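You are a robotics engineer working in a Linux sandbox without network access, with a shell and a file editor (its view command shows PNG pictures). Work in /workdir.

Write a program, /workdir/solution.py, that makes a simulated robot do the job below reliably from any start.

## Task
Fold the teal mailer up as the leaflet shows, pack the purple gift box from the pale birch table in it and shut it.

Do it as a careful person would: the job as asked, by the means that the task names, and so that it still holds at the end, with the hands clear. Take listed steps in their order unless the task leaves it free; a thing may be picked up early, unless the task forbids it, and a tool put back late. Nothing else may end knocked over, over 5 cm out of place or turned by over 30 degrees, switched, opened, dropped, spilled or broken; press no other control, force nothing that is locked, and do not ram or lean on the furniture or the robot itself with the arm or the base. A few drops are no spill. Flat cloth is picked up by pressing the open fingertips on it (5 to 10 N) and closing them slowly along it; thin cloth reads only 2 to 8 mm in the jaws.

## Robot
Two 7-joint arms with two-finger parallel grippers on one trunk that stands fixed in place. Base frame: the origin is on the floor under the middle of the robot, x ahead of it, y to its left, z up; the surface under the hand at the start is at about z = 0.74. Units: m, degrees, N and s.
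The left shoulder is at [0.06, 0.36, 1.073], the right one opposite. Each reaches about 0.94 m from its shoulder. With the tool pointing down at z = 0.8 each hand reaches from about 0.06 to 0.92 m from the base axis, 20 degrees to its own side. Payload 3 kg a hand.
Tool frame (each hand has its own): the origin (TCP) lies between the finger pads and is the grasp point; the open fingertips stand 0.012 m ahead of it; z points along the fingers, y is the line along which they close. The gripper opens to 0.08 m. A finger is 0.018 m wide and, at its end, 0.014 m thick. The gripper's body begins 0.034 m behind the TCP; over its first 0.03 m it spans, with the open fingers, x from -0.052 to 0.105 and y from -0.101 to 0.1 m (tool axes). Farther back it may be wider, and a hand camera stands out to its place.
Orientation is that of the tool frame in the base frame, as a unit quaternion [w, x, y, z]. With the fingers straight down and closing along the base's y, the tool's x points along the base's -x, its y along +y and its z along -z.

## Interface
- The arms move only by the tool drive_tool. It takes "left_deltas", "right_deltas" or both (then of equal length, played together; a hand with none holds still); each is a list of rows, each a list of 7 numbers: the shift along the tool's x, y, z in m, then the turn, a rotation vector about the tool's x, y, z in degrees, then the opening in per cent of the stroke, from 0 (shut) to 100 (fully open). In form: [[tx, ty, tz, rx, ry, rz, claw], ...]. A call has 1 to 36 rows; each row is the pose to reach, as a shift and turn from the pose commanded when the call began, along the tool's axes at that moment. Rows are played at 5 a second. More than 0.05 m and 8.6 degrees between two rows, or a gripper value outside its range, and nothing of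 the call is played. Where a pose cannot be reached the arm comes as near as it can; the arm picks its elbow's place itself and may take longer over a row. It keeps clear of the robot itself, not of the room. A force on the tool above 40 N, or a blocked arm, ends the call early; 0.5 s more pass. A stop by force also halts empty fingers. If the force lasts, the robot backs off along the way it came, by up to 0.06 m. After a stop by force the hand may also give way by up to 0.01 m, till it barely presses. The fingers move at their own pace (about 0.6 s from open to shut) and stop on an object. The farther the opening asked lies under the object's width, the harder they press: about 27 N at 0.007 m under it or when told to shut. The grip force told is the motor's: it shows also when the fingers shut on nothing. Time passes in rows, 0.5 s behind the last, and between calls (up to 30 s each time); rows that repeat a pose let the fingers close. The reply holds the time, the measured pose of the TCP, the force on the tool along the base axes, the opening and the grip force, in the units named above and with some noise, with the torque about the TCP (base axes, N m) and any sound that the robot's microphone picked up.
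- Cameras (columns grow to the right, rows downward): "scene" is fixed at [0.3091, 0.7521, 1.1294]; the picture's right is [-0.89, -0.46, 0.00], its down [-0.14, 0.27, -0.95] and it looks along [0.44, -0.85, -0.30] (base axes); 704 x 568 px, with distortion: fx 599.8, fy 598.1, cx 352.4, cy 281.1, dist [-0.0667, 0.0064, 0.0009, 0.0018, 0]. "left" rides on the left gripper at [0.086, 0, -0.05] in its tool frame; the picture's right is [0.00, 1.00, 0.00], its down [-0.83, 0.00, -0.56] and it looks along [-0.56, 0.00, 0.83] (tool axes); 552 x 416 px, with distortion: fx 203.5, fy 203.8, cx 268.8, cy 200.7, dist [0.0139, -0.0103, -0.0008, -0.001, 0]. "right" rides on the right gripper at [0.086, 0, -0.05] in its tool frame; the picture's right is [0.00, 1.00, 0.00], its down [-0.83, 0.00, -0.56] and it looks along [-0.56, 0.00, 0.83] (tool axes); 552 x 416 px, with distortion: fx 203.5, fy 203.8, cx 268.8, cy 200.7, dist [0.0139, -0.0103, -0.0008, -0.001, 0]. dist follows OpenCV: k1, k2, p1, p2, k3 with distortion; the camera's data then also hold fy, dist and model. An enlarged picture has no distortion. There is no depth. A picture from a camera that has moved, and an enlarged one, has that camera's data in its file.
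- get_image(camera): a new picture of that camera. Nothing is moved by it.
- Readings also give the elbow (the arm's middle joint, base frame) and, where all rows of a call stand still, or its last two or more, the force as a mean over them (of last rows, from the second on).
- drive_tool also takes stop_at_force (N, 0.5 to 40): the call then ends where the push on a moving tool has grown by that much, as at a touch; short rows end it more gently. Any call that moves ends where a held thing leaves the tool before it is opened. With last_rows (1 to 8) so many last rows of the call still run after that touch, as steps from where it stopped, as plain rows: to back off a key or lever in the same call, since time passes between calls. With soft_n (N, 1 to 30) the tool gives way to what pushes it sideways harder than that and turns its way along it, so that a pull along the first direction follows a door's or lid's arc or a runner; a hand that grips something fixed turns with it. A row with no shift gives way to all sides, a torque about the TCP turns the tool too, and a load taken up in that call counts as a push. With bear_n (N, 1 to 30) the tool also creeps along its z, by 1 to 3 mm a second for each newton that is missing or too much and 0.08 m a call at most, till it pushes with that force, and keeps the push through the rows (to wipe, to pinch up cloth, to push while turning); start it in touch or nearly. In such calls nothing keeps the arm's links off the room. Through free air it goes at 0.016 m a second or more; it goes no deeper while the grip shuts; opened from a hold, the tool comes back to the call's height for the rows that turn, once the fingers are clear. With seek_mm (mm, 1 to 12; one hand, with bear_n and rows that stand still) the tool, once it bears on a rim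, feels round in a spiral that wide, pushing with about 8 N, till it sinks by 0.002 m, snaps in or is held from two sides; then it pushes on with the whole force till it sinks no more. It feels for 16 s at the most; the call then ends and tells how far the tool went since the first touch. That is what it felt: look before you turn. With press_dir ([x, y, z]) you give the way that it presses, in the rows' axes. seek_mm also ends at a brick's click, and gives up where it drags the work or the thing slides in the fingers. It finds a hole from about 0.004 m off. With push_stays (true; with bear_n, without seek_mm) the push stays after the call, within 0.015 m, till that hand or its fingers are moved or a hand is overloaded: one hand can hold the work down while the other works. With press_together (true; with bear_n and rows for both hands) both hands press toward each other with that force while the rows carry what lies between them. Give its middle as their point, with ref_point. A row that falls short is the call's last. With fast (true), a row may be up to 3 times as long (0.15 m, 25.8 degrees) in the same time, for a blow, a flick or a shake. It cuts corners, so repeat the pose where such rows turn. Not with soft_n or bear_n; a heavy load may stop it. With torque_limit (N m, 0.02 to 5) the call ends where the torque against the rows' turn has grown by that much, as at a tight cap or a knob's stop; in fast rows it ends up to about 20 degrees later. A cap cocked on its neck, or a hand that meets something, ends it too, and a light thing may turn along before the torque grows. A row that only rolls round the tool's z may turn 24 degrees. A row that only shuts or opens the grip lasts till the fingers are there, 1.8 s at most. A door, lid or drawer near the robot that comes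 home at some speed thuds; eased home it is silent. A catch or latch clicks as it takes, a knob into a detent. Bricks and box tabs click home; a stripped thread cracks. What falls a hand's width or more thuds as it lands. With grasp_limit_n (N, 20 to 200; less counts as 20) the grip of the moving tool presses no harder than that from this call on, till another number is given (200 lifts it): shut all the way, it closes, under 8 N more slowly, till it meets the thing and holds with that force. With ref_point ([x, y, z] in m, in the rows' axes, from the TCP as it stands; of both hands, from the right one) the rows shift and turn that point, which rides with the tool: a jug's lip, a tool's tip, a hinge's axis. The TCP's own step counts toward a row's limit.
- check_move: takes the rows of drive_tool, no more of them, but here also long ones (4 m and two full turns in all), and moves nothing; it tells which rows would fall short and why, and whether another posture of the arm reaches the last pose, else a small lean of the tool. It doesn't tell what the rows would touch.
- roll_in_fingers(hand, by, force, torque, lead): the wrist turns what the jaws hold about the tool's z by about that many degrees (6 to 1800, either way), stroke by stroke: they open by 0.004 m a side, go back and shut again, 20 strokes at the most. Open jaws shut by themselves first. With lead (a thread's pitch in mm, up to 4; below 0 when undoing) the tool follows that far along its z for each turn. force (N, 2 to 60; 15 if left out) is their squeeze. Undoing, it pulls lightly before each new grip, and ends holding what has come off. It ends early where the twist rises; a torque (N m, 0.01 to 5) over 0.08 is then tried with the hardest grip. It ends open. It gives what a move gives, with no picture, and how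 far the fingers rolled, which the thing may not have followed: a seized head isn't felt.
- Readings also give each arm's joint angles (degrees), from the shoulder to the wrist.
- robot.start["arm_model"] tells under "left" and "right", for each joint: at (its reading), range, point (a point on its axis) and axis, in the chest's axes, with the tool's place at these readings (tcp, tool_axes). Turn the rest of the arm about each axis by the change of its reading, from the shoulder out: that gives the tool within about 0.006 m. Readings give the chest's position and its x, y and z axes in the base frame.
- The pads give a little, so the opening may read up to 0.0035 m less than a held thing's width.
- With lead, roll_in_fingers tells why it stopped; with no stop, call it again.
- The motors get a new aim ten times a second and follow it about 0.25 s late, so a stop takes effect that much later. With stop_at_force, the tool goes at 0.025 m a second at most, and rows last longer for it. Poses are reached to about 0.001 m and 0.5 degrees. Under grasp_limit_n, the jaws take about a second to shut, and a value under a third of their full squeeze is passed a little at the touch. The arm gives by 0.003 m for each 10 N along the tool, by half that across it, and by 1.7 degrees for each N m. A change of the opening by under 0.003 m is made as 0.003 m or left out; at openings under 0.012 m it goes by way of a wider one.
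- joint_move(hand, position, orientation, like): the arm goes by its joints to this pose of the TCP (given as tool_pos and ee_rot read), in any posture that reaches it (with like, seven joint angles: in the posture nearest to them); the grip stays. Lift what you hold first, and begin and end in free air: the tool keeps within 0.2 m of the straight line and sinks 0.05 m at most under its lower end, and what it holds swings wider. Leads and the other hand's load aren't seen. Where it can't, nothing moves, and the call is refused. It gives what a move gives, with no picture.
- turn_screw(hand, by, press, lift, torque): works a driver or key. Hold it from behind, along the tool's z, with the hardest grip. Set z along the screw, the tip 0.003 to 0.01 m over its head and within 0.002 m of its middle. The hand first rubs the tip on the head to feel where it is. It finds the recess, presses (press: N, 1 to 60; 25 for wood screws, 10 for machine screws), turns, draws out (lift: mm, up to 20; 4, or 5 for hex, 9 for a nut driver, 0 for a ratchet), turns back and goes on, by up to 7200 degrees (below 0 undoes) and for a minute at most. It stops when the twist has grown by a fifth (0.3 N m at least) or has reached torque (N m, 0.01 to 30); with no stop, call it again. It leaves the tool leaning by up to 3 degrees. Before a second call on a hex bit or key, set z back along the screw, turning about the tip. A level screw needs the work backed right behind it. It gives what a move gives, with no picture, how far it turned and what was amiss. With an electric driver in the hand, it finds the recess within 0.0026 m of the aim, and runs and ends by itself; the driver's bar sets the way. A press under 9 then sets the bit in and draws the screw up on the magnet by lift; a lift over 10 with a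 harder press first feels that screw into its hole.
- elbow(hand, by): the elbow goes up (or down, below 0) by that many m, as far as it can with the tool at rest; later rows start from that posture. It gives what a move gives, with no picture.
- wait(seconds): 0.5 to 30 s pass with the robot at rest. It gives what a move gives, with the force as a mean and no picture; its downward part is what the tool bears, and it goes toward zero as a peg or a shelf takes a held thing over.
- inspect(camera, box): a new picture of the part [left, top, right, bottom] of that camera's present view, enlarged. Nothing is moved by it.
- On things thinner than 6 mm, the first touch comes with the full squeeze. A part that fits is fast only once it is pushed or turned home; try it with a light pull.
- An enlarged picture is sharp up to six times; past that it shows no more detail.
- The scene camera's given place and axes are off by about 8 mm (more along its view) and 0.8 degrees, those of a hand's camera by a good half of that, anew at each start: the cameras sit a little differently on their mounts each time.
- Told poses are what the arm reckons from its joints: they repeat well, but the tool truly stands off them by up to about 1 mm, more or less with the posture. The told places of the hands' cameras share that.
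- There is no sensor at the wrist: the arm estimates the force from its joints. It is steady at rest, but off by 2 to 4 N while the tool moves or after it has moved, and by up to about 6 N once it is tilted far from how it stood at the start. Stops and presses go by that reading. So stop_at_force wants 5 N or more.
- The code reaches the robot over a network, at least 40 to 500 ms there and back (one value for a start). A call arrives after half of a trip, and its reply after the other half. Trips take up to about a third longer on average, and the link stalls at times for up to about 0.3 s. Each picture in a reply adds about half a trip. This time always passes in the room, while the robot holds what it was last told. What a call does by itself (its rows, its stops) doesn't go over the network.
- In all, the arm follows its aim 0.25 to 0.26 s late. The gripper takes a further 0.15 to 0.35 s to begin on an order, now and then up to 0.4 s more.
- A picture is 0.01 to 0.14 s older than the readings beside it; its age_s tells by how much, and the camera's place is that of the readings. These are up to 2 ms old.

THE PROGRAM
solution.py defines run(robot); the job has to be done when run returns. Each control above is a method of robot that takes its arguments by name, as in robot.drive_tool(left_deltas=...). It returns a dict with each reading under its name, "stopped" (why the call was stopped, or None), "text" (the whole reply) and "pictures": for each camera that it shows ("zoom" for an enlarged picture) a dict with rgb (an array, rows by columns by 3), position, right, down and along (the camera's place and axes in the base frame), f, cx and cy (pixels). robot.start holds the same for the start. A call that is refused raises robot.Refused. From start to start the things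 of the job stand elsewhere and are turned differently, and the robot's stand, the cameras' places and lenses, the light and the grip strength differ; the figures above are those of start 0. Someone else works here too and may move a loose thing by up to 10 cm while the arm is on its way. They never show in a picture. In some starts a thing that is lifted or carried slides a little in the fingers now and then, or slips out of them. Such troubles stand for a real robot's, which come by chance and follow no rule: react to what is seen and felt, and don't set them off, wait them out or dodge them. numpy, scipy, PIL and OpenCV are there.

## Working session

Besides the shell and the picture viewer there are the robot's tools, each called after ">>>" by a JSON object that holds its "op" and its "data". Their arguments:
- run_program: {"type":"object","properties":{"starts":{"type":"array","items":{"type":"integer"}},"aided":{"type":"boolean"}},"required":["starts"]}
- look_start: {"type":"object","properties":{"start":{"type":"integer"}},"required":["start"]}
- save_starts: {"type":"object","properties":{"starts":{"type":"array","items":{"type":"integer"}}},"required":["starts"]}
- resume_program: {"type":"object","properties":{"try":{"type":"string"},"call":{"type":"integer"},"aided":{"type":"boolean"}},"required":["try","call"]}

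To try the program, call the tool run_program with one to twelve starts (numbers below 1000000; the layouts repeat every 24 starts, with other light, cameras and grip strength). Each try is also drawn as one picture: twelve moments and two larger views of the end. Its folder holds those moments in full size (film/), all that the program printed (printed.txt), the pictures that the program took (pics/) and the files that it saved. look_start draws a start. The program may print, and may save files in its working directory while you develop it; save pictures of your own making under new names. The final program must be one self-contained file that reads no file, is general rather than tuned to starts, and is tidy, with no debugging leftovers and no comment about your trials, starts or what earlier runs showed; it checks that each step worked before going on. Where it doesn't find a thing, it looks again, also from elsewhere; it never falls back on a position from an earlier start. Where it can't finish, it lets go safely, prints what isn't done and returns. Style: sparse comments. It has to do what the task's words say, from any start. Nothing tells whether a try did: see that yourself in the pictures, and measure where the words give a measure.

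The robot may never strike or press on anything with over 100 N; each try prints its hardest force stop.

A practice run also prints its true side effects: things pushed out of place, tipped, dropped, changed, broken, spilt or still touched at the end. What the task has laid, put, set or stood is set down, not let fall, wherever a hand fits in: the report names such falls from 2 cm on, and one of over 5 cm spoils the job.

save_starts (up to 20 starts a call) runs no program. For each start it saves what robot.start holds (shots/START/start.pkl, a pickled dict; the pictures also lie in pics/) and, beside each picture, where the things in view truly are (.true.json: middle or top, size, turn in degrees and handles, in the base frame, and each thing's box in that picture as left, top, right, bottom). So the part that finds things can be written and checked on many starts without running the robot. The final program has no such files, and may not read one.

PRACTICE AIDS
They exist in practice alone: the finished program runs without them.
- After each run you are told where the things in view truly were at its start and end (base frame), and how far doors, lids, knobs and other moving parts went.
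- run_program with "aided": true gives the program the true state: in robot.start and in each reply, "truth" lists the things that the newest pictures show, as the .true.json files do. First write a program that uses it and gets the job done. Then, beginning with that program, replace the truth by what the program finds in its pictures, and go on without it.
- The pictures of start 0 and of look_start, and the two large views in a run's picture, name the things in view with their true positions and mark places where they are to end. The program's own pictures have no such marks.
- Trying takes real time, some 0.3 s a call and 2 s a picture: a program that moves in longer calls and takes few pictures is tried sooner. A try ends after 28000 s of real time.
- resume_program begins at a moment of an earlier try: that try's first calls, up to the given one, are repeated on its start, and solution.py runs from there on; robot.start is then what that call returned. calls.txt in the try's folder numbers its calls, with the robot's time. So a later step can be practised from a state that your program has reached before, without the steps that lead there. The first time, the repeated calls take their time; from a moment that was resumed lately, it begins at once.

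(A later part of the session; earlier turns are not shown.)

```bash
        """Repeat a step until the pictures show that it worked."""
        for attempt in range(tries):
            try:
                step(attempt)
            except Setback as setback:
                print(f"Setback while trying to {what}: {setback}")
                self.back_off()
                self.look()
            if done():
                return
        raise Unfinished(f"could not {what}")

    # Moving things about

    def stroke(self, spots, middle, shift, spin, tools=DRAG_TOOLS, depth=0.003):
        """Drag what lies under the fingertips."""
        def at(hand, t, height):
            return touching(middle + shift * t + turn(Z * spin * t) @ (spots[hand] - middle) + Z * height, tools[hand], OUTER_TIP)

        self.arms.move({hand: self.arms.over_to(hand, at(hand, 0, 0.004)) for hand in spots})
        self.arms.move({hand: [at(hand, 0, -depth)] for hand in spots}, step=0.002)
        count = int((norm(shift) + 0.003 * abs(spin)) / 0.008) + 1
        self.arms.move({hand: [at(hand, t, -depth) for t in np.arange(1, count + 1) / count] for hand in spots})

    def drag_spots(self, middle, shift, spin):
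        """For each hand, the points on the blank that it can follow through a stroke, as their start, middle and end."""
        tracks = [np.array([middle + shift * t + turn(Z * spin * t) @ (self.box.point(spot) - middle) for t in (0, 0.5, 1)])
                  for spot in DRAG_SPOTS]
        return {hand: [track for track in tracks if self.station.local(track)[:, 0].min() > 0.02
                       and all(within_reach(hand, touching(point, tool, OUTER_TIP)) for point in track)]
                for hand, tool in DRAG_TOOLS.items()}

    def drag_blank(self, goal):
        middle, spin = self.box.point(BLANK_MIDDLE), wrap(goal.yaw - self.box.yaw)
        shift = goal.point(BLANK_MIDDLE) - middle
        if abs(spin) > 20:
            shift += goal.axes[:, 0] * 0.07
            spin *= norm(shift) < 0.05
        shift, spin = shift * min(1.12, 0.1 / norm(shift)), np.clip(spin * 1.2, -42, 42)
        for part in (1, 0.6):
            tracks = self.drag_spots(middle, shift * part, spin * part)
            pairs = [(left[0], right[0]) for left in tracks["left"] for right in tracks["right"] if (left - right)[:, 1].min() > 0.17]
            if pairs:
                pair = max(pairs, key=lambda p: norm(p[0] - p[1]) - norm(p[0] + p[1] - 2 * middle))
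                self.stroke(dict(zip(HANDS.values(), pair)), middle, shift * part, spin * part)
                break
        else:
            singles = [{hand: track[0]} for hand in tracks for track in tracks[hand]]
            if not singles:
                raise Unfinished("the blank is out of reach")
            spin = 0
            self.stroke(min(singles, key=lambda one: norm(sum(one.values()) - middle - shift * 0.4)), middle, shift * part, 0)
        yaw = self.box.yaw + 0.83 * spin * part
        self.state.update(zip(PLACE, (*(middle + 0.88 * shift * part - turn(Z * yaw) @ BLANK_MIDDLE)[:2], yaw)))
        self.look()

    def is_at(self, goal, tolerance=0.005):
        return abs(wrap(goal.yaw - self.box.yaw)) < 2.5 and norm(goal.local(self.box.origin) * vec(1, 0.4, 0)) < tolerance

    def place_blank(self, tolerance):
        """Bring the blank to the edge, so that a finger can get under the overhanging ends of its flaps."""
        goal = self.station.child(0.025, 0, 0)
        if not self.is_at(goal, tolerance):
            self.achieve("bring the blank to the table's edge", lambda _: self.drag_blank(goal), lambda: self.is_at(goal, tolerance), 20)

    def carry(self, depth, yaw):
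        """Move the mailer by its front wall."""
        goal = self.station.child(depth, 0, yaw)
        grip = vec(0.03, -0.052, 0.027), axes(-Z, -X), 0.036

        def step(_):
            self.reach("left", grip)
            self.arms.grip("left", 0)
            lifted = shifted(grip, Z * 0.002, 0)
            self.arms.go("left", self.box.pose(lifted), goal.pose(lifted), goal.pose(shifted(grip, 0, 0)), step=0.015, twist=6)
            self.state.update(zip(PLACE, (*goal.origin[:2], goal.yaw)))
            self.arms.grip("left", grip[2])
            self.look()

        if not self.is_at(goal):
            self.achieve("move the mailer", step, lambda: self.is_at(goal))

    def gift_grasp(self, gift, height, opening):
        along = gift.axes[:, 0] * np.sign(gift.axes[:, 0] @ vec(-0.3, -1, 0))
        return gift.origin + Z * height, axes(-Z, along), opening

    def take_gift(self, height):
        """Grip the gift across its width; it is looked at again from just above, as it may have been moved."""
        hovering = False
        for _ in range(8):
            if not self.gift:
                self.arms.retire(self.viewpoints)
                self.look_for_gift(HANDS.values())
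                hovering = False
                continue
            gift = frame_of(self.gift)
            grasp = self.gift_grasp(gift, height, 0.078)
            if not within_reach("right", grasp):
                top, near = gift.origin + Z * GIFT[2], (SHOULDERS["right"] - gift.origin) * vec(1, 0.4, 0)
                self.stroke({"right": top}, top, near / norm(near) * 0.07, 0, {"right": leaning(near, 20)}, 0.002)
                self.gift = None
                continue
            hover = shifted(grasp, Z * (0.065 - height))
            self.arms.go("right", *([hover] * 2 if hovering else self.arms.over_to("right", hover)))
            self.look_for_gift(["right"])
            hovering = True
            if self.gift and norm(frame_of(self.gift).origin - gift.origin) < 0.008 and abs(wrap(self.gift["yaw"] - gift.yaw, 180)) < 8:
                break
        else:
            raise Unfinished("the gift box was not found")
        grasp = self.gift_grasp(frame_of(self.gift), height, 0.078)
        self.gift = None
        self.arms.go("right", shifted(grasp, Z * 0.025), grasp, step=0.01, stop_at_force=10)
        self.arms.grip("right", 0, grasp_limit_n=20)
        if abs(self.arms.opening("right") - GIFT[1]) > 0.006:
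            raise Setback("the gift box is not in the fingers")

    def set_gift_down(self, pose, opening):
        try:
            self.arms.go("right", pose, step=0.005, stop_at_force=12)
        except Setback:
            if self.arms.aim["right"][0][2] > pose[0][2] + 0.012:
                raise
        self.arms.grip("right", opening, grasp_limit_n=200)

    def park_gift(self, _):
        self.take_gift(0.017)
        goal = self.gift_grasp(self.parking, 0.017, 0)
        self.arms.go("right", shifted(self.arms.aim["right"], Z * 0.03), shifted(goal, Z * 0.03), step=0.02)
        self.set_gift_down(goal, 0.07)
        self.look()
        self.look_for_gift(HANDS.values())

    def gift_parked(self):
        return bool(self.gift) and norm(frame_of(self.gift).origin - self.parking.origin) < 0.03

    # Folding

    def fold_front(self, attempt):
        hinge = vec(-0.055, -BASE_Y, CARD / 2)
        arc = [lifting(hinge, -Y, angle, WALL, np.interp(angle, [20, 60], [25, 10])) for angle in np.linspace(0, 143 + 6 * attempt, 25)]
        self.hold("left", on_card(0.03, 0.035, leaning(Y, 20), 0.05), 0.006)
        self.reach("right", shifted(arc[0], vec(0, -0.02, -0.004)))
        self.play("right", [shifted(arc[0], vec(0, -0.002, -0.004))], step=0.003)
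        self.play("right", arc)
        self.arms.pause(SET_TIME)
        self.play("right", arc[:10:-2])
        self.look(front=85)

    def fold_back(self, attempt):
        """Lift the lid by its far edge, then push the back wall over with the heel of the hand and the fingertips."""
        hinge, tool = vec(-0.05, BASE_Y, CARD / 2), leaning(Y, 45)
        lift = [lifting(hinge, Y, angle, 0.181, 25) for angle in (*np.linspace(0, 15, 6), *np.linspace(20, 95, 16), *np.linspace(88, 30, 7))]
        heel = [behind(hinge, Y, angle, 0.108, tool, HEEL) for angle in np.linspace(35, 80, 12)]
        tips = [behind(hinge, Y, angle, 0.038, tool) for angle in np.linspace(82, 144 + 6 * attempt, 17)]
        self.hold("right", on_card(0.03, -0.02, leaning(-Y, 20), 0.05), 0.006)
        self.reach("left", shifted(lift[0], vec(0, 0.02, -0.004)))
        self.play("left", [shifted(lift[0], vec(0, 0.002, -0.004))], step=0.003)
        self.play("left", lift)
        self.play("left", [shifted(lift[-1], Y * 0.05), shifted(heel[0], Y * 0.09), shifted(heel[0], Y * 0.03)])
        self.play("left", heel + tips, step=0.012)
        self.arms.pause(SET_TIME)
        clear = behind(hinge, Y, 68, 0.038, tool)
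        self.play("left", tips[::-2] + [clear, shifted(clear, vec(0, 0.08, 0.02)), shifted(clear, vec(0, 0.2, 0.12))])
        self.play("right", [shifted(on_card(0.03, -0.02, leaning(-Y, 20), 0.05), vec(0, y, z)) for y, z in ((0, 0.03), (-0.02, 0.08), (-0.1, 0.15))])
        self.look(back=82, lid=-28)

    def fold_ears(self, side, attempt):
        hand, out, most = HANDS[side], X * side, 143 + 6 * attempt
        self.hold(HANDS[-side], on_card(-side * 0.15, 0, leaning(-out, 10), 0.05), 0.004)
        for end, name in ((-1, "front"), (1, "back")):
            wall = self.state[name] + 2
            start = behind_ear(side, end, wall, -8, 0.021, 0.004)
            above = shifted(start, out * 0.04 + Z * 0.07)
            if end < 0:
                self.reach(hand, above)
            self.play(hand, [above, shifted(start, out * 0.015 + Z * 0.02), start])
            self.play(hand, [behind_ear(side, end, wall, angle, np.interp(angle, [95, 155], [0.021, 0.0105])) for angle in np.linspace(-8, most, 27)])
            self.arms.pause(SET_TIME)
            back = [behind_ear(side, end, wall, angle, 0.013) for angle in np.linspace(most, 95, 6)]
            self.play(hand, back + [shifted(back[-1], out * 0.012 + Z * 0.035), shifted(back[-1], out * 0.04 + Z * 0.08)], step=0.02)
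        self.look(**{f"{hand} front ear": 84, f"{hand} back ear": 84})

    def raise_side(self, side):
        hand, out, tool = HANDS[side], X * side, leaning(vec(side, -0.15, 0), 40)
        arc = [behind(vec(side * BASE_X, -0.043, CARD / 2), out, angle, np.interp(angle, [0, 90], [0.082, 0.087]), tool)
               for angle in (*np.linspace(-11, 96, 25), *np.linspace(90, 30, 9))]
        self.hold_base(-side, 0.04, -0.002)
        self.reach(hand, shifted(arc[0], out * 0.03))
        self.play(hand, arc + [shifted(arc[-1], out * 0.04)])
        self.look(**{hand + " outer": 45})

    def roll_side(self, side):
        """Roll the side flap over the ears and press its tab home."""
        hand, other = HANDS[side], HANDS[-side]
        if self.state[other + " outer"] > 70:
            self.hold(other, on_side_wall(-side, 0.0867, -0.005, 0.047, leaning(vec(-side, -0.3, 0), 35)), 0.0045)
        else:
            # Dragging the other two ears together pulls the front and back walls upright.
            tool = leaning(-X * side, 35)
            self.reach(other, on_side_wall(-side, 0.0865, 0, 0.056, tool, 0.08))
            self.play(other, [on_side_wall(-side, 0.0865, 0, 0.046, tool, 0.08)], step=0.002)
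            self.play(other, [on_side_wall(-side, 0.0865, 0, 0.045 - 0.007 * t, tool, 0.077 - 0.023 * t) for t in np.linspace(0, 1, 8)])
        way = [rolling(side, wall, 0, 30) for wall in np.linspace(min(33, self.state[hand + " outer"] - 10), 90, 12)]
        way += [rolling(side, 90, roll, np.interp(roll, [0, 70], [30, 15])) for roll in np.linspace(0, 74, 11)]
        way += [rolling(side, 90, roll, np.interp(roll, [76, 130], [15, 0]), np.interp(roll, [76, 115, 140], [0.0225, 0.026, 0.035]))
                for roll in np.linspace(76, 140, 12)]
        self.reach(hand, shifted(way[0], X * side * 0.025))
        self.play(hand, way)
        way = [astride(side, 0.072 + 0.005 * t, 0.032 - 0.008 * t, -10 * t, 0.03 - 0.008 * t) for t in np.linspace(0, 1, 5)]
        way += [astride(side, 0.077 + 0.003 * t, 0.024 - 0.004 * t, -10, 0.022 - 0.008 * t) for t in np.linspace(0, 1, 5)]
        self.play(hand, way + [astride(side, 0.082, 0.02, -10, 0)] * 5)
        for lean in (12, 15, 17):
            if self.play(hand, [astride(side, 0.0833, 0.021, lean, 0), astride(side, 0.0833, 0.019, -5, 0)], twist=3):
                break
        self.play(hand, [astride(side, 0.0833, 0.021, 0, 0.03)] * 5)
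        self.look(**{f"{hand} {part}": 89 for part in ("outer", "top", "inner", "front ear", "back ear")}, front=89, back=89)

    def bend_wings(self, _):
        """Give both wings a first bend, so that they fold the right way when they are squeezed."""
        up, inward = lid_way(self.lid), lid_way(self.lid + 90)

        def pinch(side, angle, opening, radius=0.028):
            way = swing(X * side, inward, angle)
            return self.box.pose((LID_HINGE + X * side * LID_X + up * 0.062 + way * radius, axes(-swing(up, way, 75), -way), opening))

        def both(steps, **options):
            self.arms.move({hand: [pinch(side, *step) for step in steps] for side, hand in HANDS.items()}, **options)

        self.arms.move({hand: self.arms.over_to(hand, pinch(side, 0, 0.04, 0.07)) for side, hand in HANDS.items()})
        both([(0, 0.04)] * 2 + [(0, 0)] * 5, step=0.015)
        both([(angle, 0) for angle in (*np.linspace(0, 52, 10), *np.linspace(45, 25, 4))] + [(25, 0.02)] * 4 + [(25, 0.02, 0.07)], step=0.015)
        self.look(**{"left wing": 25, "right wing": 25, "lid": self.state["lid"]})

    def squeeze_wing(self, side):
        flap = wing_flap(side, self.lid)
        self.hold_base(-side, 0.03, -0.022)
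        self.reach(flap.hand, flap.jaws(0.06, 0.003))
        self.play(flap.hand, [flap.jaws(0.04, 0.003)])
        self.play(flap.hand, [flap.jaws(*place) for place in ((0.029, 0.004), (0.021, 0.015), (0.012, 0.0215), (0.001, 0.0245))], step=0.0035)
        self.play(flap.hand, flap.flattening())
        return flap

    def fold_right_wing(self, _):
        flap = self.squeeze_wing(1)
        self.play("right", flap.leaving(), step=0.005)
        self.look(**{"right wing": 95, "lid": self.state["lid"]})

    def fold_left_wing_and_tuck(self, _):
        """The left hand keeps its wing squeezed onto the lid and so holds the lid upright for the tuck flap."""
        self.squeeze_wing(-1)
        self.arms.retire({"right": self.viewpoints["right"]})
        self.play("left", [wing_flap(-1, lid).flattening()[-1] for lid in np.linspace(self.lid, 0, 9)])
        tuck = tuck_flap()
        self.reach("right", tuck.jaws(0.058, -0.0245))
        self.play("right", [tuck.jaws(0.028, -0.0245)])
        self.play("right", [tuck.jaws(*place) for place in ((0.028, -0.0175), (0.028, 0.004), (0.0195, 0.02), (0.008, 0.0275), (0, 0.0265))], step=0.004)
        self.play("right", tuck.flattening())
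        self.arms.pause(SET_TIME / 2)
        self.play("right", tuck.leaving(), step=0.005)
        self.play("left", wing_flap(-1, 0).leaving(), step=0.005)
        self.look(**{"left wing": 103, "tuck": 92, "lid": -9})

    def hold_left_wall(self):
        self.hold("left", on_side_wall(-1, 0.0872, -0.02, 0.047, leaning(vec(-1, -0.2, 0), 40)), 0.007)

    def pack(self, _):
        """The gift comes in from the front, just over the wall, and the gripper's body pushes the lid back."""
        def at(y, height):
            return vec(0, y, 0.0245 + height), axes(-Z, X), 0.0

        self.hold_left_wall()
        self.take_gift(0.0245)
        self.arms.go("right", shifted(self.arms.aim["right"], Z * 0.03), self.box.pose(shifted(at(-0.1, 0.03), X * 0.16)), step=0.02)
        self.play("right", [at(-0.1, 0.04), at(-0.09, 0.053)], step=0.02)
        self.play("right", [at(0, 0.053)], step=0.008)
        self.set_gift_down(self.box.pose(at(0, CARD)), 0.0545)
        self.play("right", [shifted(at(y, height), 0, 0.0545) for y, height in ((0, 0.042), (-0.04, 0.054), (-0.09, 0.062))], step=0.008)
        self.look(lid=-35, tuck=70)
        self.look_for_gift(HANDS.values())

    def gift_packed(self):
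        return bool(self.gift) and (np.abs(self.box.local(frame_of(self.gift).origin))[:2] < (0.03, 0.025)).all()

    def close(self, _):
        """The rear finger swings the lid over while the front finger guides the tuck flap in behind the front wall."""
        hinge = LID_HINGE + X * 0.02

        def on_lid(angle, radius=0.07):
            overhang = (LID_LENGTH - radius) * np.tan(np.radians(max(-angle, 0)))
            return hinge + lid_way(angle) * radius + lid_way(angle - 90) * (CARD / 2 + overhang)

        def guiding(angle, tuck, radius):
            span = hinge + lid_way(angle) * LID_LENGTH + lid_way(angle + tuck) * radius + lid_way(angle + tuck - 90) * CARD / 2 - on_lid(angle)
            return behind_lid(on_lid(angle), np.degrees(np.arctan2(-span[2], -span[1])), norm(span))

        self.hold_left_wall()
        self.reach("right", behind_lid(on_lid(self.lid, 0.088) + Y * 0.015, 0, 0.075))
        self.play("right", [behind_lid(on_lid(angle, np.interp(angle, [10, 45], [0.088, 0.07])), np.interp(angle, [30, 60], [0, -5]), 0.075)
                            for angle in np.linspace(self.lid, 60, 26)])
        way = [behind_lid(on_lid(60), -5, opening) for opening in np.linspace(0.075, 0.05, 7)]
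        way += [guiding(np.interp(tuck, [60, 110], [60, 62]), tuck, 0.026) for tuck in np.linspace(56, 110, 14)]
        self.play("right", way + [guiding(62 + 11 * t, 108, 0.026 - 0.007 * t) for t in np.linspace(0, 1, 8)])
        self.play("right", [behind_lid(on_lid(73 + 7 * t), 22 - 22 * t, 0.03 + 0.03 * t) for t in np.linspace(0, 1, 8)])
        self.play("right", [behind_lid(on_lid(angle), 0, 0.06) for angle in np.linspace(81, 94, 12)])
        self.arms.pause(SET_TIME)
        self.look(lid=90, tuck=89)

    def folded(self, least, *creases):
        return lambda: all(self.state[crease] > least for crease in creases)

    def run(self):
        self.survey()
        if not self.gift_parked():
            self.achieve("put the gift box aside", self.park_gift, self.gift_parked, 4)
        self.place_blank(0.012)
        self.calibrate()
        self.place_blank(0.004)
        self.achieve("raise the front wall", self.fold_front, self.folded(72, "front"))
        self.achieve("raise the back wall", self.fold_back, self.folded(70, "back"))
        self.carry(0.06, -90)
        for side, hand in HANDS.items():
            self.achieve(f"fold the {hand} ears", lambda attempt: self.fold_ears(side, attempt), self.folded(62, f"{hand} front ear", f"{hand} back ear"))
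        for side, hand in reversed(HANDS.items()):
            self.carry(0.03, -90 - 7 * side)
            self.achieve(f"raise the {hand} side", lambda _: self.raise_side(side), self.folded(30, hand + " outer"))
            self.achieve(f"lock the {hand} side", lambda _: self.roll_side(side), self.folded(80, hand + " outer"))
        self.carry(max(0.045, 0.58 - self.station.origin[0]), -90)
        self.achieve("bend the wings", self.bend_wings, self.folded(12, "left wing", "right wing"))
        self.achieve("fold the right wing", self.fold_right_wing, self.folded(80, "right wing"))
        self.achieve("fold the left wing and the tuck flap", self.fold_left_wing_and_tuck, self.folded(70, "left wing", "tuck"))
        self.achieve("pack the gift box", self.pack, self.gift_packed, 4)
        self.achieve("shut the lid", self.close, lambda: self.lid > 85)


def run(robot):
    job = Job(robot)
    try:
        job.run()
        print("Done: the mailer is folded, packed and shut.")
    except (Unfinished, Setback, robot.Refused) as problem:
        print(f"Not finished: {problem}.")
        job.back_off()
E
cat > dev/tail.py <<'E'


# ---- development harness ----
import pickle as _pk, builtins as _bi, traceback as _tb
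np.set_printoptions(precision=4, suppress=True, linewidth=220)
_log = open("log.txt", "w")
def log(*a): _bi.print(*a, file=_log, flush=True)
class Logged:
    def __init__(s, robot):
        s.r, s.start, s.Refused, s.n, s.truth, s.t = robot, robot.start, robot.Refused, 0, {}, 0
    def __getattr__(s, name):
        def call(**kw):
            r = getattr(s.r, name)(**kw); s.n += 1; s.t = r.get("time_s", s.t)
            for t in r.get("truth") or []:
                key = t["name"].replace("teal mailer ", "")
                if key == "gift box" and t["yaw"] in (3.0, 5.0): key = "other"
                if "pictures" in r and r["pictures"]: s.truth[key] = t
            if name in ("drive_tool", "joint_move", "wait"):
                hs = [h for h in HANDS.values() if name == "wait" or h + "_deltas" in kw or kw.get("hand") == h]
                extra = [l for l in r["text"].split("\n") if not l.startswith(("left_", "right_", "time_s", "chest", "left joints", "right joints", "stops so far"))]
                log(f"#{s.n} t={s.t} {name[:5]} n={len(kw.get(hs[0] + '_deltas', []))}", *[f"{h[0]} p={vec(*r[h + '_tool_pos'])} F={r[h + '_wrist_force']} w={r[h + '_width']} g={r[h + '_finger_force']} q={np.round(r[h + '_joint angles']).astype(int)}" for h in hs], " | ".join(extra)[:300])
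            return r
        return call
NAMES = {"front": "front wall", "back": "back wall", "lid": "lid", "tuck": "tuck flap"}
for _h in HANDS.values():
    NAMES.update({f"{_h} {a}": f"{_h} {b}" for a, b in (("front ear",) * 2, ("back ear",) * 2, ("wing", "lid wing"), ("outer", "outer wall"), ("top", "wall top"), ("inner", "inner wall"))})
def abbr(k): return "".join(w[0] for w in k.split()) if " " in k else k[:2]
class Dev(Job):
    count = 0
    def view(s, hand, points=None):
        v = Job.view(s, hand, points); s.__dict__.setdefault("seen", []).append(v); return v
    def true_state(s):
        T = s.robot.truth; d = {k: T[n]["now"] for k, n in NAMES.items() if n in T}
        if "teal mailer" in T: m = T["teal mailer"]; d.update(x=m["centre"][0], y=m["centre"][1], yaw=m["yaw"])
        return d
    def true_gift(s):
        g = s.robot.truth.get("gift box"); return g and dict(x=g["centre"][0], y=g["centre"][1], yaw=g["yaw"], lift=g["centre"][2] - 0.7505)
    def record(s, kind, prior, expected=None):
        s.count += 1
        views = [{**v.__dict__, "rgb": v.raw} for v in s.__dict__.pop("seen", [])]
        for v in views: v.pop("raw")
        if SAVE: _pk.dump(dict(kind=kind, step=s.__dict__.get("what"), prior=prior, expected=expected, got=dict(s.state), gift=s.gift, truth=s.true_state(), true_gift=s.true_gift(), views=views, station=s.station and (*s.station.origin[:2], s.station.yaw)), open(f"obs{s.count:02d}.pkl", "wb"))
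    def compare(s, tag):
        T = s.true_state()
        if "x" not in T: return log("  ", tag, "est", {abbr(k): round(float(v), 3) for k, v in s.state.items() if "camera" not in k and abs(v) > 1e-4})
        log(f"   {tag} obs{s.count:02d} true=({T['x']},{T['y']},{T['yaw']}) err=({1000*(s.state['x']-T['x']):.1f},{1000*(s.state['y']-T['y']):.1f},{wrap(s.state['yaw']-T['yaw']):.1f})",
            *[f"{abbr(k)}={T[k]:.0f}/{s.state[k]:.0f}" for k in CREASES if k in T and max(abs(T[k]), abs(s.state[k])) > 2])
        if TRUTH:
            if abs(wrap(s.state["yaw"] - T["yaw"])) < 0.5: T.pop("yaw")
            s.state.update(T)
    def survey(s):
        s.robot.truth.clear(); Job.survey(s); s.record("survey", {}); s.compare("survey")
        o = s.robot.truth.get("other"); log("   station", s.station.origin, s.station.yaw, "true edge", o and o["centre"][0] - 0.21, "parking", s.parking.origin, "gift", s.gift, s.true_gift())
    def calibrate(s):
        p = dict(s.state); s.robot.truth.clear(); Job.calibrate(s); s.record("calibrate", p); s.compare("calibrate")
        log("   station", s.station.origin, s.station.yaw, "mount", vec(*[s.state[k] for h in MOUNT for k in MOUNT[h]]))
    def look(s, **expected):
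        p = dict(s.state); s.robot.truth.clear(); Job.look(s, **expected)
        if TRUTH and len(s.true_state()) < 19: s.robot.get_image(camera="scene")
        s.record("look", p, expected); s.compare("look")
    def look_for_gift(s, hands):
        s.robot.truth.pop("gift box", None); Job.look_for_gift(s, hands); s.record("gift", dict(s.state)); T = s.true_gift()
        log(f"   gift obs{s.count:02d}", s.gift and vec(*[s.gift[k] for k in PLACE]), "true", T)
        if TRUTH: s.gift = T
    def achieve(s, what, *a):
        s.what = what; log(f"== {what} (call {s.robot.n}, t={s.robot.t})", "STATE", {k: round(float(v), 5) for k, v in s.state.items() if abs(v) > 1e-6}, "STATION", [round(float(v), 5) for f in (s.station, s.parking) for v in (*f.origin[:2], f.yaw)])
        Job.achieve(s, what, *a)
_view_init = View.__init__
def _keep_raw(s, picture, hand, pose): _view_init(s, picture, hand, pose); s.raw = np.uint8(picture["rgb"]); s.opening = pose[2]
View.__init__ = _keep_raw
def run(robot):
    job = Dev(Logged(robot))
    try:
        main(job); print("Done", job.robot.n, job.robot.t)
    except (Unfinished, Setback, robot.Refused) as problem:
        print(f"Not finished: {problem}.", job.robot.n); job.back_off()
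    except Exception:
        print(_tb.format_exc()[-900:])
def main(job): job.run()
TRUTH, SAVE = True, True
E
cat > build.sh <<'E'
#!/bin/sh
# build.sh [extra dev files]: without arguments the final program
cd /workdir; { cat src/a_motion.py; printf '\n\n'; cat src/b_vision.py; printf '\n\n'; cat src/c_job.py; for f in "$@"; do cat dev/$f.py; done; } > solution.py; python3 -c "compile(open('solution.py').read(),'s','exec')"
E
chmod +x build.sh; ./build.sh tail; python3 - <<'E'
import sys; sys.path.insert(0,'/workdir/dev')
from chk import *
src=open('/workdir/src/a_motion.py').read(); N={}; exec(src,N)
for lean in (0,20):
  for x in (0.76,0.78,0.80,0.82,0.84,0.86,0.88):
    p=np.array([x,-0.1,0.765]); R=leaning([-1,-0.3,0],lean) if lean else frame(-Z,[0,-1,0])
    print(lean,x,N['within_reach']('right',(p,R,0)),track('right',[(p,R)])[0][1])
for side,h in HAND.items():
  for xe in (0.48,0.63):
    for yaw in (0,75,115):
        t=N['swing'](-N['X'],-N['Y']*side,yaw); p=np.array([xe+0.025,0.05,0.99])+t*0.08-N['Y']*side*0.08
        print(h,xe,yaw,track(h,[(p,frame(-Z,t))])[0][1])
E
```

```text
0 0.76 True (array([ -5,  68,  39,  69, -44,  57, -51]), np.float64(0.0), 31)
0 0.78 True (array([ -2,  72,  37,  60, -42,  60, -54]), np.float64(0.0), 27)
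0 0.8 False (array([  3,  76,  35,  49, -38,  64, -58]), np.float64(0.0), 23)
0 0.82 False (array([ 14,  82,  14,  30, -15,  69, -68]), np.float64(0.0029), 17)
0 0.84 False (array([ 18,  84,   0,  26,   0,  72, -72]), np.float64(0.1219), 15)
0 0.86 False (array([ 18,  81,   0,  32,   0,  72, -72]), np.float64(0.1525), 18)
0 0.88 False (array([ 17,  65,   0,  60,   0,  54, -72]), np.float64(0.1636), 34)
20 0.76 True (array([ -9,  62,  34,  86, -61,  29,  40]), np.float64(0.0), 37)
20 0.78 True (array([ -7,  64,  34,  81, -58,  30,  36]), np.float64(0.0), 35)
20 0.8 True (array([ -6,  67,  33,  75, -55,  32,  32]), np.float64(0.0), 32)
20 0.82 True (array([ -4,  70,  33,  68, -51,  34,  27]), np.float64(0.0), 29)
20 0.84 True (array([ -1,  74,  32,  60, -47,  37,  22]), np.float64(0.0), 25)
20 0.86 False (array([  2,  78,  31,  49, -43,  40,  17]), np.float64(0.0), 21)
20 0.88 False (array([ 12,  89,  20,  25, -24,  48,   6]), np.float64(0.002), 10)
right 0.48 0 (array([-53,  26,  98, 134, -32,  55,  65]), np.float64(0.0), 40)
right 0.48 75 (array([-59,  45,  97, 131, -50,  66,  -9]), np.float64(0.0), 43)
right 0.48 115 (array([-51,  42,  88, 122, -47,  65, -55]), np.float64(0.0), 52)
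right 0.63 0 (array([-18,  26,  56, 109, -25,  58,  49]), np.float64(0.0), 65)
right 0.63 75 (array([-33,  38,  67, 104, -39,  65, -27]), np.float64(0.0), 61)
right 0.63 115 (array([-24,  44,  60,  91, -40,  70, -70]), np.float64(0.0), 55)
left 0.48 0 (array([-73,  44, 108, 143, -48,  64,  68]), np.float64(0.0), 31)
left 0.48 75 (array([-77,  53, 103, 139, -55,  71, -15]), np.float64(0.0), 35)
left 0.48 115 (array([-69,  47,  95, 129, -52,  68, -61]), np.float64(0.0), 45)
left 0.63 0 (array([-43,  23,  72, 120, -27,  56,  43]), np.float64(0.0), 54)
left 0.63 75 (array([-51,  38,  75, 112, -41,  64, -33]), np.float64(0.0), 61)
left 0.63 115 (array([-39,  42,  66,  99, -42,  68, -76]), np.float64(0.0), 57)
```

>>> {"op": "run_program", "data": {"starts": [0], "aided": true}}

```text
start 0: the program ran to its end; ended at 746 s after 302 calls; force stops 0; side effects: none; picture: runs/056_start0/film.png
truly, at the start (base frame, m): teal mailer middle [0.604, 0.042, 0.741], turned -89.0 degrees; gift box middle [0.67, -0.192, 0.75], turned -89.0 degrees; teal mailer inside top [0.608, 0.042, 0.742], turned -89.0 degrees; gift box middle [0.69, -0.28, 0.75], turned 3.0 degrees; teal mailer left inner wall middle [0.602, 0.198, 0.741], turned to 0.0 degrees (shut 90.0, open 0.0); teal mailer left wall top middle [0.602, 0.174, 0.741], turned to 0.0 degrees (shut 90.0, open 0.0); teal mailer right inner wall middle [0.605, -0.114, 0.741], turned to 0.0 degrees (shut 90.0, open 0.0); teal mailer left outer wall middle [0.603, 0.15, 0.741], turned to -0.0 degrees (shut 90.0, open 0.0); teal mailer right wall top middle [0.605, -0.091, 0.741], turned to 0.0 degrees (shut 90.0, open 0.0); teal mailer left back ear middle [0.674, 0.147, 0.741], turned to 0.0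 degrees (shut 90.0, open 0.0); teal mailer left front ear middle [0.531, 0.146, 0.741], turned to -0.0 degrees (shut 90.0, open 0.0); teal mailer right outer wall middle [0.605, -0.066, 0.741], turned to -0.0 degrees (shut 90.0, open 0.0); gift box middle [0.69, 0.4, 0.75], turned 5.0 degrees; teal mailer right front ear middle [0.533, -0.064, 0.741], turned to -0.0 degrees (shut 90.0, open 0.0); teal mailer right back ear middle [0.676, -0.063, 0.741], turned to 0.0 degrees (shut 90.0, open 0.0); teal mailer left lid wing middle [0.75, 0.136, 0.741], turned to 0.0 degrees (shut 90.0, open 0.0)
truly, at the end (base frame, m): teal mailer middle [0.539, -0.017, 0.741], turned -88.0 degrees; gift box middle [0.537, -0.017, 0.752], turned -89.0 degrees; teal mailer inside top [0.543, -0.017, 0.742], turned -88.0 degrees; teal mailer right wall top middle [0.542, -0.101, 0.785], turned to 88.0 degrees (shut 90.0, open 0.0); teal mailer right outer wall middle [0.542, -0.103, 0.763], turned to 89.4 degrees (shut 90.0, open 0.0); teal mailer right front ear middle [0.512, -0.101, 0.762], turned to 89.4 degrees (shut 90.0, open 0.0); teal mailer right lid wing middle [0.539, -0.094, 0.768], turned to 92.5 degrees (shut 90.0, open 0.0); teal mailer right inner wall middle [0.541, -0.098, 0.764], turned to 91.0 degrees (shut 90.0, open 0.0); gift box middle [0.69, -0.28, 0.75], turned 3.0 degrees; teal mailer left wall top middle [0.537, 0.067, 0.785], turned to 87.0 degrees (shut 90.0, open 0.0); teal mailer left outer wall middle [0.537, 0.069, 0.763], turned to 89.4 degrees (shut 90.0, open 0.0); teal mailer left inner wall middle [0.537, 0.064, 0.764], turned to 92.0 degrees (shut 90.0, open 0.0); teal mailer left front ear middle [0.507, 0.066, 0.762], turned to 89.4 degrees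 (shut 90.0, open 0.0); gift box middle [0.69, 0.4, 0.75], turned 5.0 degrees; teal mailer left lid wing middle [0.535, 0.057, 0.768], turned to 103.1 degrees (shut 90.0, open 0.0); teal mailer lid middle [0.539, -0.017, 0.784], turned to 90.1 degrees (shut 90.0, open 0.0)
truly, parts that move: teal mailer left inner wall turns from 90 (shut) to 0 (open) degrees: 0 at the start, 0 to 105.7 on the way, 92 at the end; teal mailer left wall top turns from 90 (shut) to 0 (open) degrees: 0 at the start, -0.2 to 103.4 on the way, 87 at the end; teal mailer right inner wall turns from 90 (shut) to 0 (open) degrees: 0 at the start, 0 to 107 on the way, 91 at the end; teal mailer left outer wall turns from 90 (shut) to 0 (open) degrees: -0 at the start, -0 to 90.6 on the way, 89.4 at the end; teal mailer right wall top turns from 90 (shut) to 0 (open) degrees: 0 at the start, -0.2 to 103.2 on the way, 88 at the end; teal mailer left back ear turns from 90 (shut) to 0 (open) degrees: 0 at the start, -0.3 to 140.8 on the way, 89.4 at the end; teal mailer left front ear turns from 90 (shut) to 0 (open) degrees: -0 at the start, -6.2 to 143.7 on the way, 89.4 at the end; teal mailer right outer wall turns from 90 (shut) to 0 (open) degrees: -0 at the start, -0 to 90.6 on the way, 89.4 at the end
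Setback while trying to shut the lid: stopped in row 29 (right hand): the held thing left the tool; the commanded pose is now the measured one
Setback while trying to shut the lid: stopped in row 29 (right hand): the held thing left the tool; the commanded pose is now the measured one
Done 302 745.0
```

```bash
cd /workdir; grep -v '^#' runs/056_start0/log.txt | sed 's/STATE.*//' | cut -c1-260; tail -42 runs/056_start0/log.txt | grep '^#' | sed 's/q=\[[^]]*\]//g' | cut -c1-220
```

```text
   survey obs01 true=(0.604,0.042,-89.0) err=(1.7,2.5,-0.7)
   station [0.4783 0.     0.74  ] -0.5729386976834944 true edge 0.48 parking [ 0.5495 -0.3807  0.74  ] gift {'x': np.float64(0.6705779542731826), 'y': np.float64(-0.19236408720726225), 'yaw': np.float64(271.19395019915834)} {'x': 0.67, 'y': -0.192, 'yaw': -89.
== put the gift box aside (call 4, t=7.5) 
   gift obs02 [  0.6678  -0.1855 268.9873] true {'x': 0.67, 'y': -0.192, 'yaw': -89.0, 'lift': -0.0004999999999999449}
   look obs03 true=(0.604,0.042,-89.0) err=(-1.1,-0.1,-2.8)
   gift obs04 [  0.5489  -0.3761 269.1403] true {'x': 0.549, 'y': -0.38, 'yaw': -91.0, 'lift': -0.0004999999999999449}
== bring the blank to the table's edge (call 19, t=33.2) 
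   look obs05 true=(0.518,0.047,-89.0) err=(0.1,0.4,-2.2)
   look obs06 true=(0.516,0.02,-60.0) err=(6.1,0.0,0.2)
   look obs07 true=(0.529,0.003,-30.0) err=(6.4,0.4,0.3)
   look obs08 true=(0.576,0.001,1.0) err=(6.0,0.1,0.5)
   look obs09 true=(0.497,0.0,-1.0) err=(5.5,-0.3,0.1)
   calibrate obs10 true=(0.497,0.0,-1.0) err=(0.1,1.1,-0.2)
   station [ 0.4807 -0.      0.74  ] -7.951386703658792e-15 mount [ 0.0049 -0.0012  0.0058  0.3748 -0.5152  0.383   0.0005 -0.0022 -0.0044  0.1644 -0.4732 -0.0174]
== bring the blank to the table's edge (call 72, t=121.7) 
   look obs11 true=(0.506,-0.001,0.0) err=(0.3,1.8,0.3)
== raise the front wall (call 79, t=133.9) 
   look obs12 true=(0.507,0.0,0.0) err=(-0.3,1.1,0.1) fr=83/83
== raise the back wall (call 90, t=165.6) 
   look obs13 true=(0.507,-0.001,1.0) err=(0.2,1.1,-0.5) fr=83/83 ba=76/76 li=-22/-20
== move the mailer (call 105, t=212.9) 
   look obs14 true=(0.54,0.001,-90.0) err=(1.7,0.1,0.3)
== fold the left ears (call 113, t=230.5) 
   look obs15 true=(0.539,0.001,-90.0) err=(0.0,0.5,0.3) lfe=84/82 lbe=83/85
== fold the right ears (call 128, t=281.1) 
   look obs16 true=(0.54,0.001,-90.0) err=(-0.8,-0.2,0.3) lfe=84/84 lbe=83/83 rfe=84/82 rbe=83/85
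== move the mailer (call 143, t=331.4) 
   look obs17 true=(0.509,0.0,-97.0) err=(0.2,-0.5,0.2) lfe=84/84 lbe=83/83 rfe=84/84 rbe=83/83
== raise the right side (call 151, t=346.3) 
   look obs18 true=(0.51,-0.001,-97.0) err=(-0.8,-0.0,0.1) lfe=84/84 lbe=83/83 rfe=84/84 rbe=83/83 ro=40/43
== lock the right side (call 159, t=367.8) 
   look obs19 true=(0.513,-0.002,-99.0) err=(0.1,0.5,-0.3) lfe=84/84 lbe=83/83 rbe=89/83 ro=89/89 rt=88/95 ri=91/90
== move the mailer (call 172, t=403.2) 
   look obs20 true=(0.51,0.0,-83.0) err=(-0.0,1.0,0.5) lbe=83/83 rfe=89/84 rbe=89/89 ro=89/89 rt=88/88 ri=91/91
== raise the left side (call 180, t=419.1) 
   look obs21 true=(0.51,0.0,-83.0) err=(-0.0,1.2,0.6) lbe=84/83 lo=40/41 rfe=89/89 rbe=89/89 ro=89/89 rt=88/88 ri=91/91
== lock the left side (call 188, t=442.3) 
   look obs22 true=(0.509,0.001,-83.0) err=(0.9,0.9,0.1) lbe=89/83 lo=89/89 lt=87/95 li=92/91 rfe=89/89 rbe=89/89 ro=89/89 rt=88/88 ri=91/91
== move the mailer (call 200, t=474.9) 
   look obs23 true=(0.579,0.0,-90.0) err=(1.0,0.3,0.2) lfe=89/98 lbe=89/89 lo=89/89 lt=87/87 li=92/92 rfe=89/89 rbe=89/89 ro=89/89 rt=88/88 ri=91/91
== bend the wings (call 208, t=491.0) 
   look obs24 true=(0.579,0.0,-90.0) err=(1.6,1.0,0.1) lfe=89/89 lbe=89/89 lw=22/25 lo=89/89 lt=87/87 li=92/92 rfe=89/89 rbe=89/89 rw=21/25 ro=89/89 rt=88/88 ri=91/91
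== fold the right wing (call 217, t=520.1) 
   look obs25 true=(0.579,0.0,-90.0) err=(0.9,0.8,-0.2) lfe=89/89 lbe=89/89 lw=22/22 lo=89/89 lt=87/87 li=92/92 rfe=89/89 rbe=89/89 rw=93/98 ro=89/89 rt=88/88 ri=91/91
== fold the left wing and the tuck flap (call 228, t=550.3) 
   look obs26 true=(0.576,-0.008,-87.0) err=(0.9,0.8,0.3) tu=92/115 lfe=89/89 lw=104/105 lo=89/89 lt=87/87 li=92/92 rfe=89/89 rbe=89/89 rw=93/93 ro=89/89 rt=88/88 ri=91/91
== pack the gift box (call 247, t=605.8) 
   gift obs27 [  0.5496  -0.3794 268.9505] true {'x': 0.549, 'y': -0.38, 'yaw': -91.0, 'lift': -0.0004999999999999449}
   look obs28 true=(0.577,-0.008,-87.0) err=(0.3,0.6,0.5) lfe=89/89 lbe=89/89 lw=104/104 lo=89/89 lt=87/87 li=92/92 rfe=89/89 rbe=89/89 rw=92/93 ro=89/89 rt=88/88 ri=91/91
   gift obs29 [ 0.577  -0.0052 92.3386] true {'x': 0.576, 'y': -0.008, 'yaw': -87.0, 'lift': 0.0015000000000000568}
== shut the lid (call 265, t=642.9) 
   look obs30 true=(0.558,-0.01,-87.0) err=(0.9,1.0,-0.4) fr=90/89 li=39/-29 tu=92/72 lw=103/104 lo=89/89 lt=87/87 li=92/92 rbe=89/89 rw=92/92 ro=89/89 rt=88/88 ri=91/91
   look obs31 true=(0.546,-0.014,-88.0) err=(-0.2,1.0,-0.2) fr=90/90 li=41/39 tu=92/92 lw=103/103 lo=89/89 lt=87/87 li=92/92 rfe=89/89 rw=92/92 ro=89/89 rt=88/88 ri=91/91
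   look obs32 true=(0.539,-0.017,-88.0) err=(0.3,0.9,-0.3) li=90/88 tu=92/86 lfe=89/89 lw=103/103 lo=89/89 lt=87/87 li=92/92 rfe=89/89 rw=92/92 ro=89/89 rt=88/88 ri=91/91
#253 t=621.4 drive n=6 r p=[ 0.5484 -0.3801  0.7647] F=[-0.2, 0.0, 1.8] w=0.05 g=16.3  
#254 t=624.6 drive n=13 r p=[ 0.4848 -0.1737  0.7945] F=[0.3, -0.5, 0.1] w=0.05 g=16.1  
#255 t=627.2 drive n=10 r p=[ 0.4862 -0.0126  0.8174] F=[-1.1, -1.5, -1.1] w=0.05 g=15.9  
#256 t=630.2 drive n=12 r p=[ 0.5761 -0.0075  0.8175] F=[-0.8, -0.5, -0.1] w=0.05 g=15.9  
#257 t=633.0 drive n=11 r p=[ 0.5758 -0.0081  0.7666] F=[0.4, -0.5, 3.5] w=0.05 g=15.7  
#258 t=635.1 drive n=6 r p=[ 0.5755 -0.0078  0.7674] F=[-0.8, -0.1, 2.7] w=0.0548 g=0.1  
#259 t=639.3 drive n=18 r p=[ 0.4862 -0.0136  0.8265] F=[1.3, 0.3, 0.0] w=0.0548 g=0.1  
#260 t=642.9 drive n=15 l p=[0.5203 0.2804 0.99  ] F=[-0.6, 0.4, -2.0] w=0.0795 g=0.1  r p=[ 0.5204 -0.2801  0.9895] F=[-0.1, 0.3, 0.1] w=0.0799 g=0.0  
#266 t=648.6 drive n=16 l p=[0.5503 0.0856 0.8012] F=[0.1, 0.6, -0.2] w=0.0 g=21.3  
#267 t=650.4 drive n=6 l p=[0.5504 0.0852 0.7956] F=[-0.5, -0.1, 15.6] w=0.0 g=20.9  
#268 t=653.8 drive n=14 r p=[ 0.6598 -0.0241  0.8673] F=[1.4, 1.0, 0.1] w=0.0747 g=0.1  
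#269 t=659.6 drive n=26 r p=[ 0.5329 -0.0303  0.8355] F=[1.8, -0.3, 1.3] w=0.0751 g=0.8  
#270 t=666.9 drive n=29 r p=[ 0.5434 -0.0299  0.8122] F=[1.2, 1.0, 1.4] w=0.0314 g=1.2  stopped in row 29 (right hand): the held thing left the tool; the commanded pose is now the measured one
#271 t=668.5 drive n=5 l p=[0.5426 0.1167 0.8337] F=[0.6, 1.1, -0.9] w=0.0 g=21.2  
#272 t=670.1 drive n=5 r p=[ 0.5252 -0.031   0.8579] F=[1.6, -0.4, -2.0] w=0.0311 g=0.1  
#273 t=673.6 drive n=14 l p=[0.521  0.2813 0.9945] F=[-0.5, -0.9, -1.3] w=0.0799 g=0.1  r p=[ 0.5209 -0.2798  0.989 ] F=[0.6, -0.1, 0.3] w=0.0799 g=0.2  
#274 t=674.5 joint n=0 r p=[ 0.5209 -0.28    0.99  ] F=[0.8, 0.3, 1.1] w=0.0799 g=0.1  
#278 t=678.9 drive n=16 l p=[0.5322 0.0835 0.807 ] F=[-0.3, 0.0, 0.1] w=0.0 g=21.3  
#279 t=680.7 drive n=6 l p=[0.5324 0.0834 0.7971] F=[-0.3, 1.0, 4.3] w=0.0 g=20.7  
#280 t=684.1 drive n=14 r p=[ 0.5364 -0.0308  0.8675] F=[0.8, 0.6, -0.1] w=0.0751 g=0.0  
#281 t=689.9 drive n=26 r p=[ 0.5137 -0.032   0.8359] F=[1.3, -1.1, 1.6] w=0.0751 g=0.2  
#282 t=697.0 drive n=29 r p=[ 0.5248 -0.0311  0.8127] F=[0.5, 0.1, 2.9] w=0.03 g=22.6  stopped in row 29 (right hand): the held thing left the tool; the commanded pose is now the measured one
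#283 t=698.6 drive n=5 l p=[0.5245 0.1151 0.8335] F=[-0.9, 0.2, -1.6] w=0.0 g=21.3  
#284 t=700.5 drive n=6 r p=[ 0.5248 -0.0312  0.8122] F=[1.4, 0.1, 0.7] w=0.0414 g=0.3  
#285 t=702.1 drive n=5 r p=[ 0.5069 -0.0324  0.8582] F=[0.8, -0.4, -1.3] w=0.0414 g=0.2  
#286 t=705.5 drive n=14 l p=[0.5208 0.2815 0.9948] F=[-1.5, -0.4, -1.6] w=0.0799 g=0.1  r p=[ 0.5215 -0.2804  0.9889] F=[0.6, 1.1, 0.6] w=0.0795 g=0.1  
#287 t=706.4 joint n=0 r p=[ 0.5211 -0.2801  0.9902] F=[0.4, 0.0, 0.3] w=0.0795 g=0.1  
#291 t=710.9 drive n=16 l p=[0.5213 0.0803 0.8075] F=[-1.2, 0.1, 1.0] w=0.0 g=21.2  
#292 t=712.6 drive n=6 l p=[0.5217 0.0806 0.7969] F=[0.1, 1.3, 3.8] w=0.0 g=21.4  
#293 t=716.0 drive n=14 r p=[ 0.5221 -0.0345  0.8666] F=[-0.3, 0.4, -0.3] w=0.0747 g=0.0  
#294 t=721.8 drive n=26 r p=[ 0.5025 -0.0355  0.8358] F=[0.3, -1.5, 1.9] w=0.0747 g=0.1  
#295 t=728.7 drive n=29 r p=[ 0.5124 -0.0352  0.8122] F=[1.2, -0.3, 3.9] w=0.03 g=22.0  
#296 t=730.9 drive n=8 r p=[ 0.4998 -0.0355  0.8102] F=[1.7, -0.6, 1.9] w=0.0596 g=0.1  
#297 t=733.9 drive n=12 r p=[ 0.4985 -0.0357  0.7955] F=[-1.8, -2.1, 8.4] w=0.0596 g=0.0  
#298 t=741.4 wait n=0 l p=[0.5216 0.0805 0.7953] F=[-0.9, 1.3, -0.9] w=0.0 g=21.5  r p=[ 0.4986 -0.0356  0.7955] F=[-1.6, -1.9, 8.1] w=0.0596 g=0.0  
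#299 t=745.0 drive n=15 l p=[0.5207 0.2821 0.9951] F=[-0.6, -0.3, -0.7] w=0.0799 g=0.0  r p=[ 0.5207 -0.2801  0.9902] F=[1.4, 0.4, 0.1] w=0.0795 g=0.1  
```

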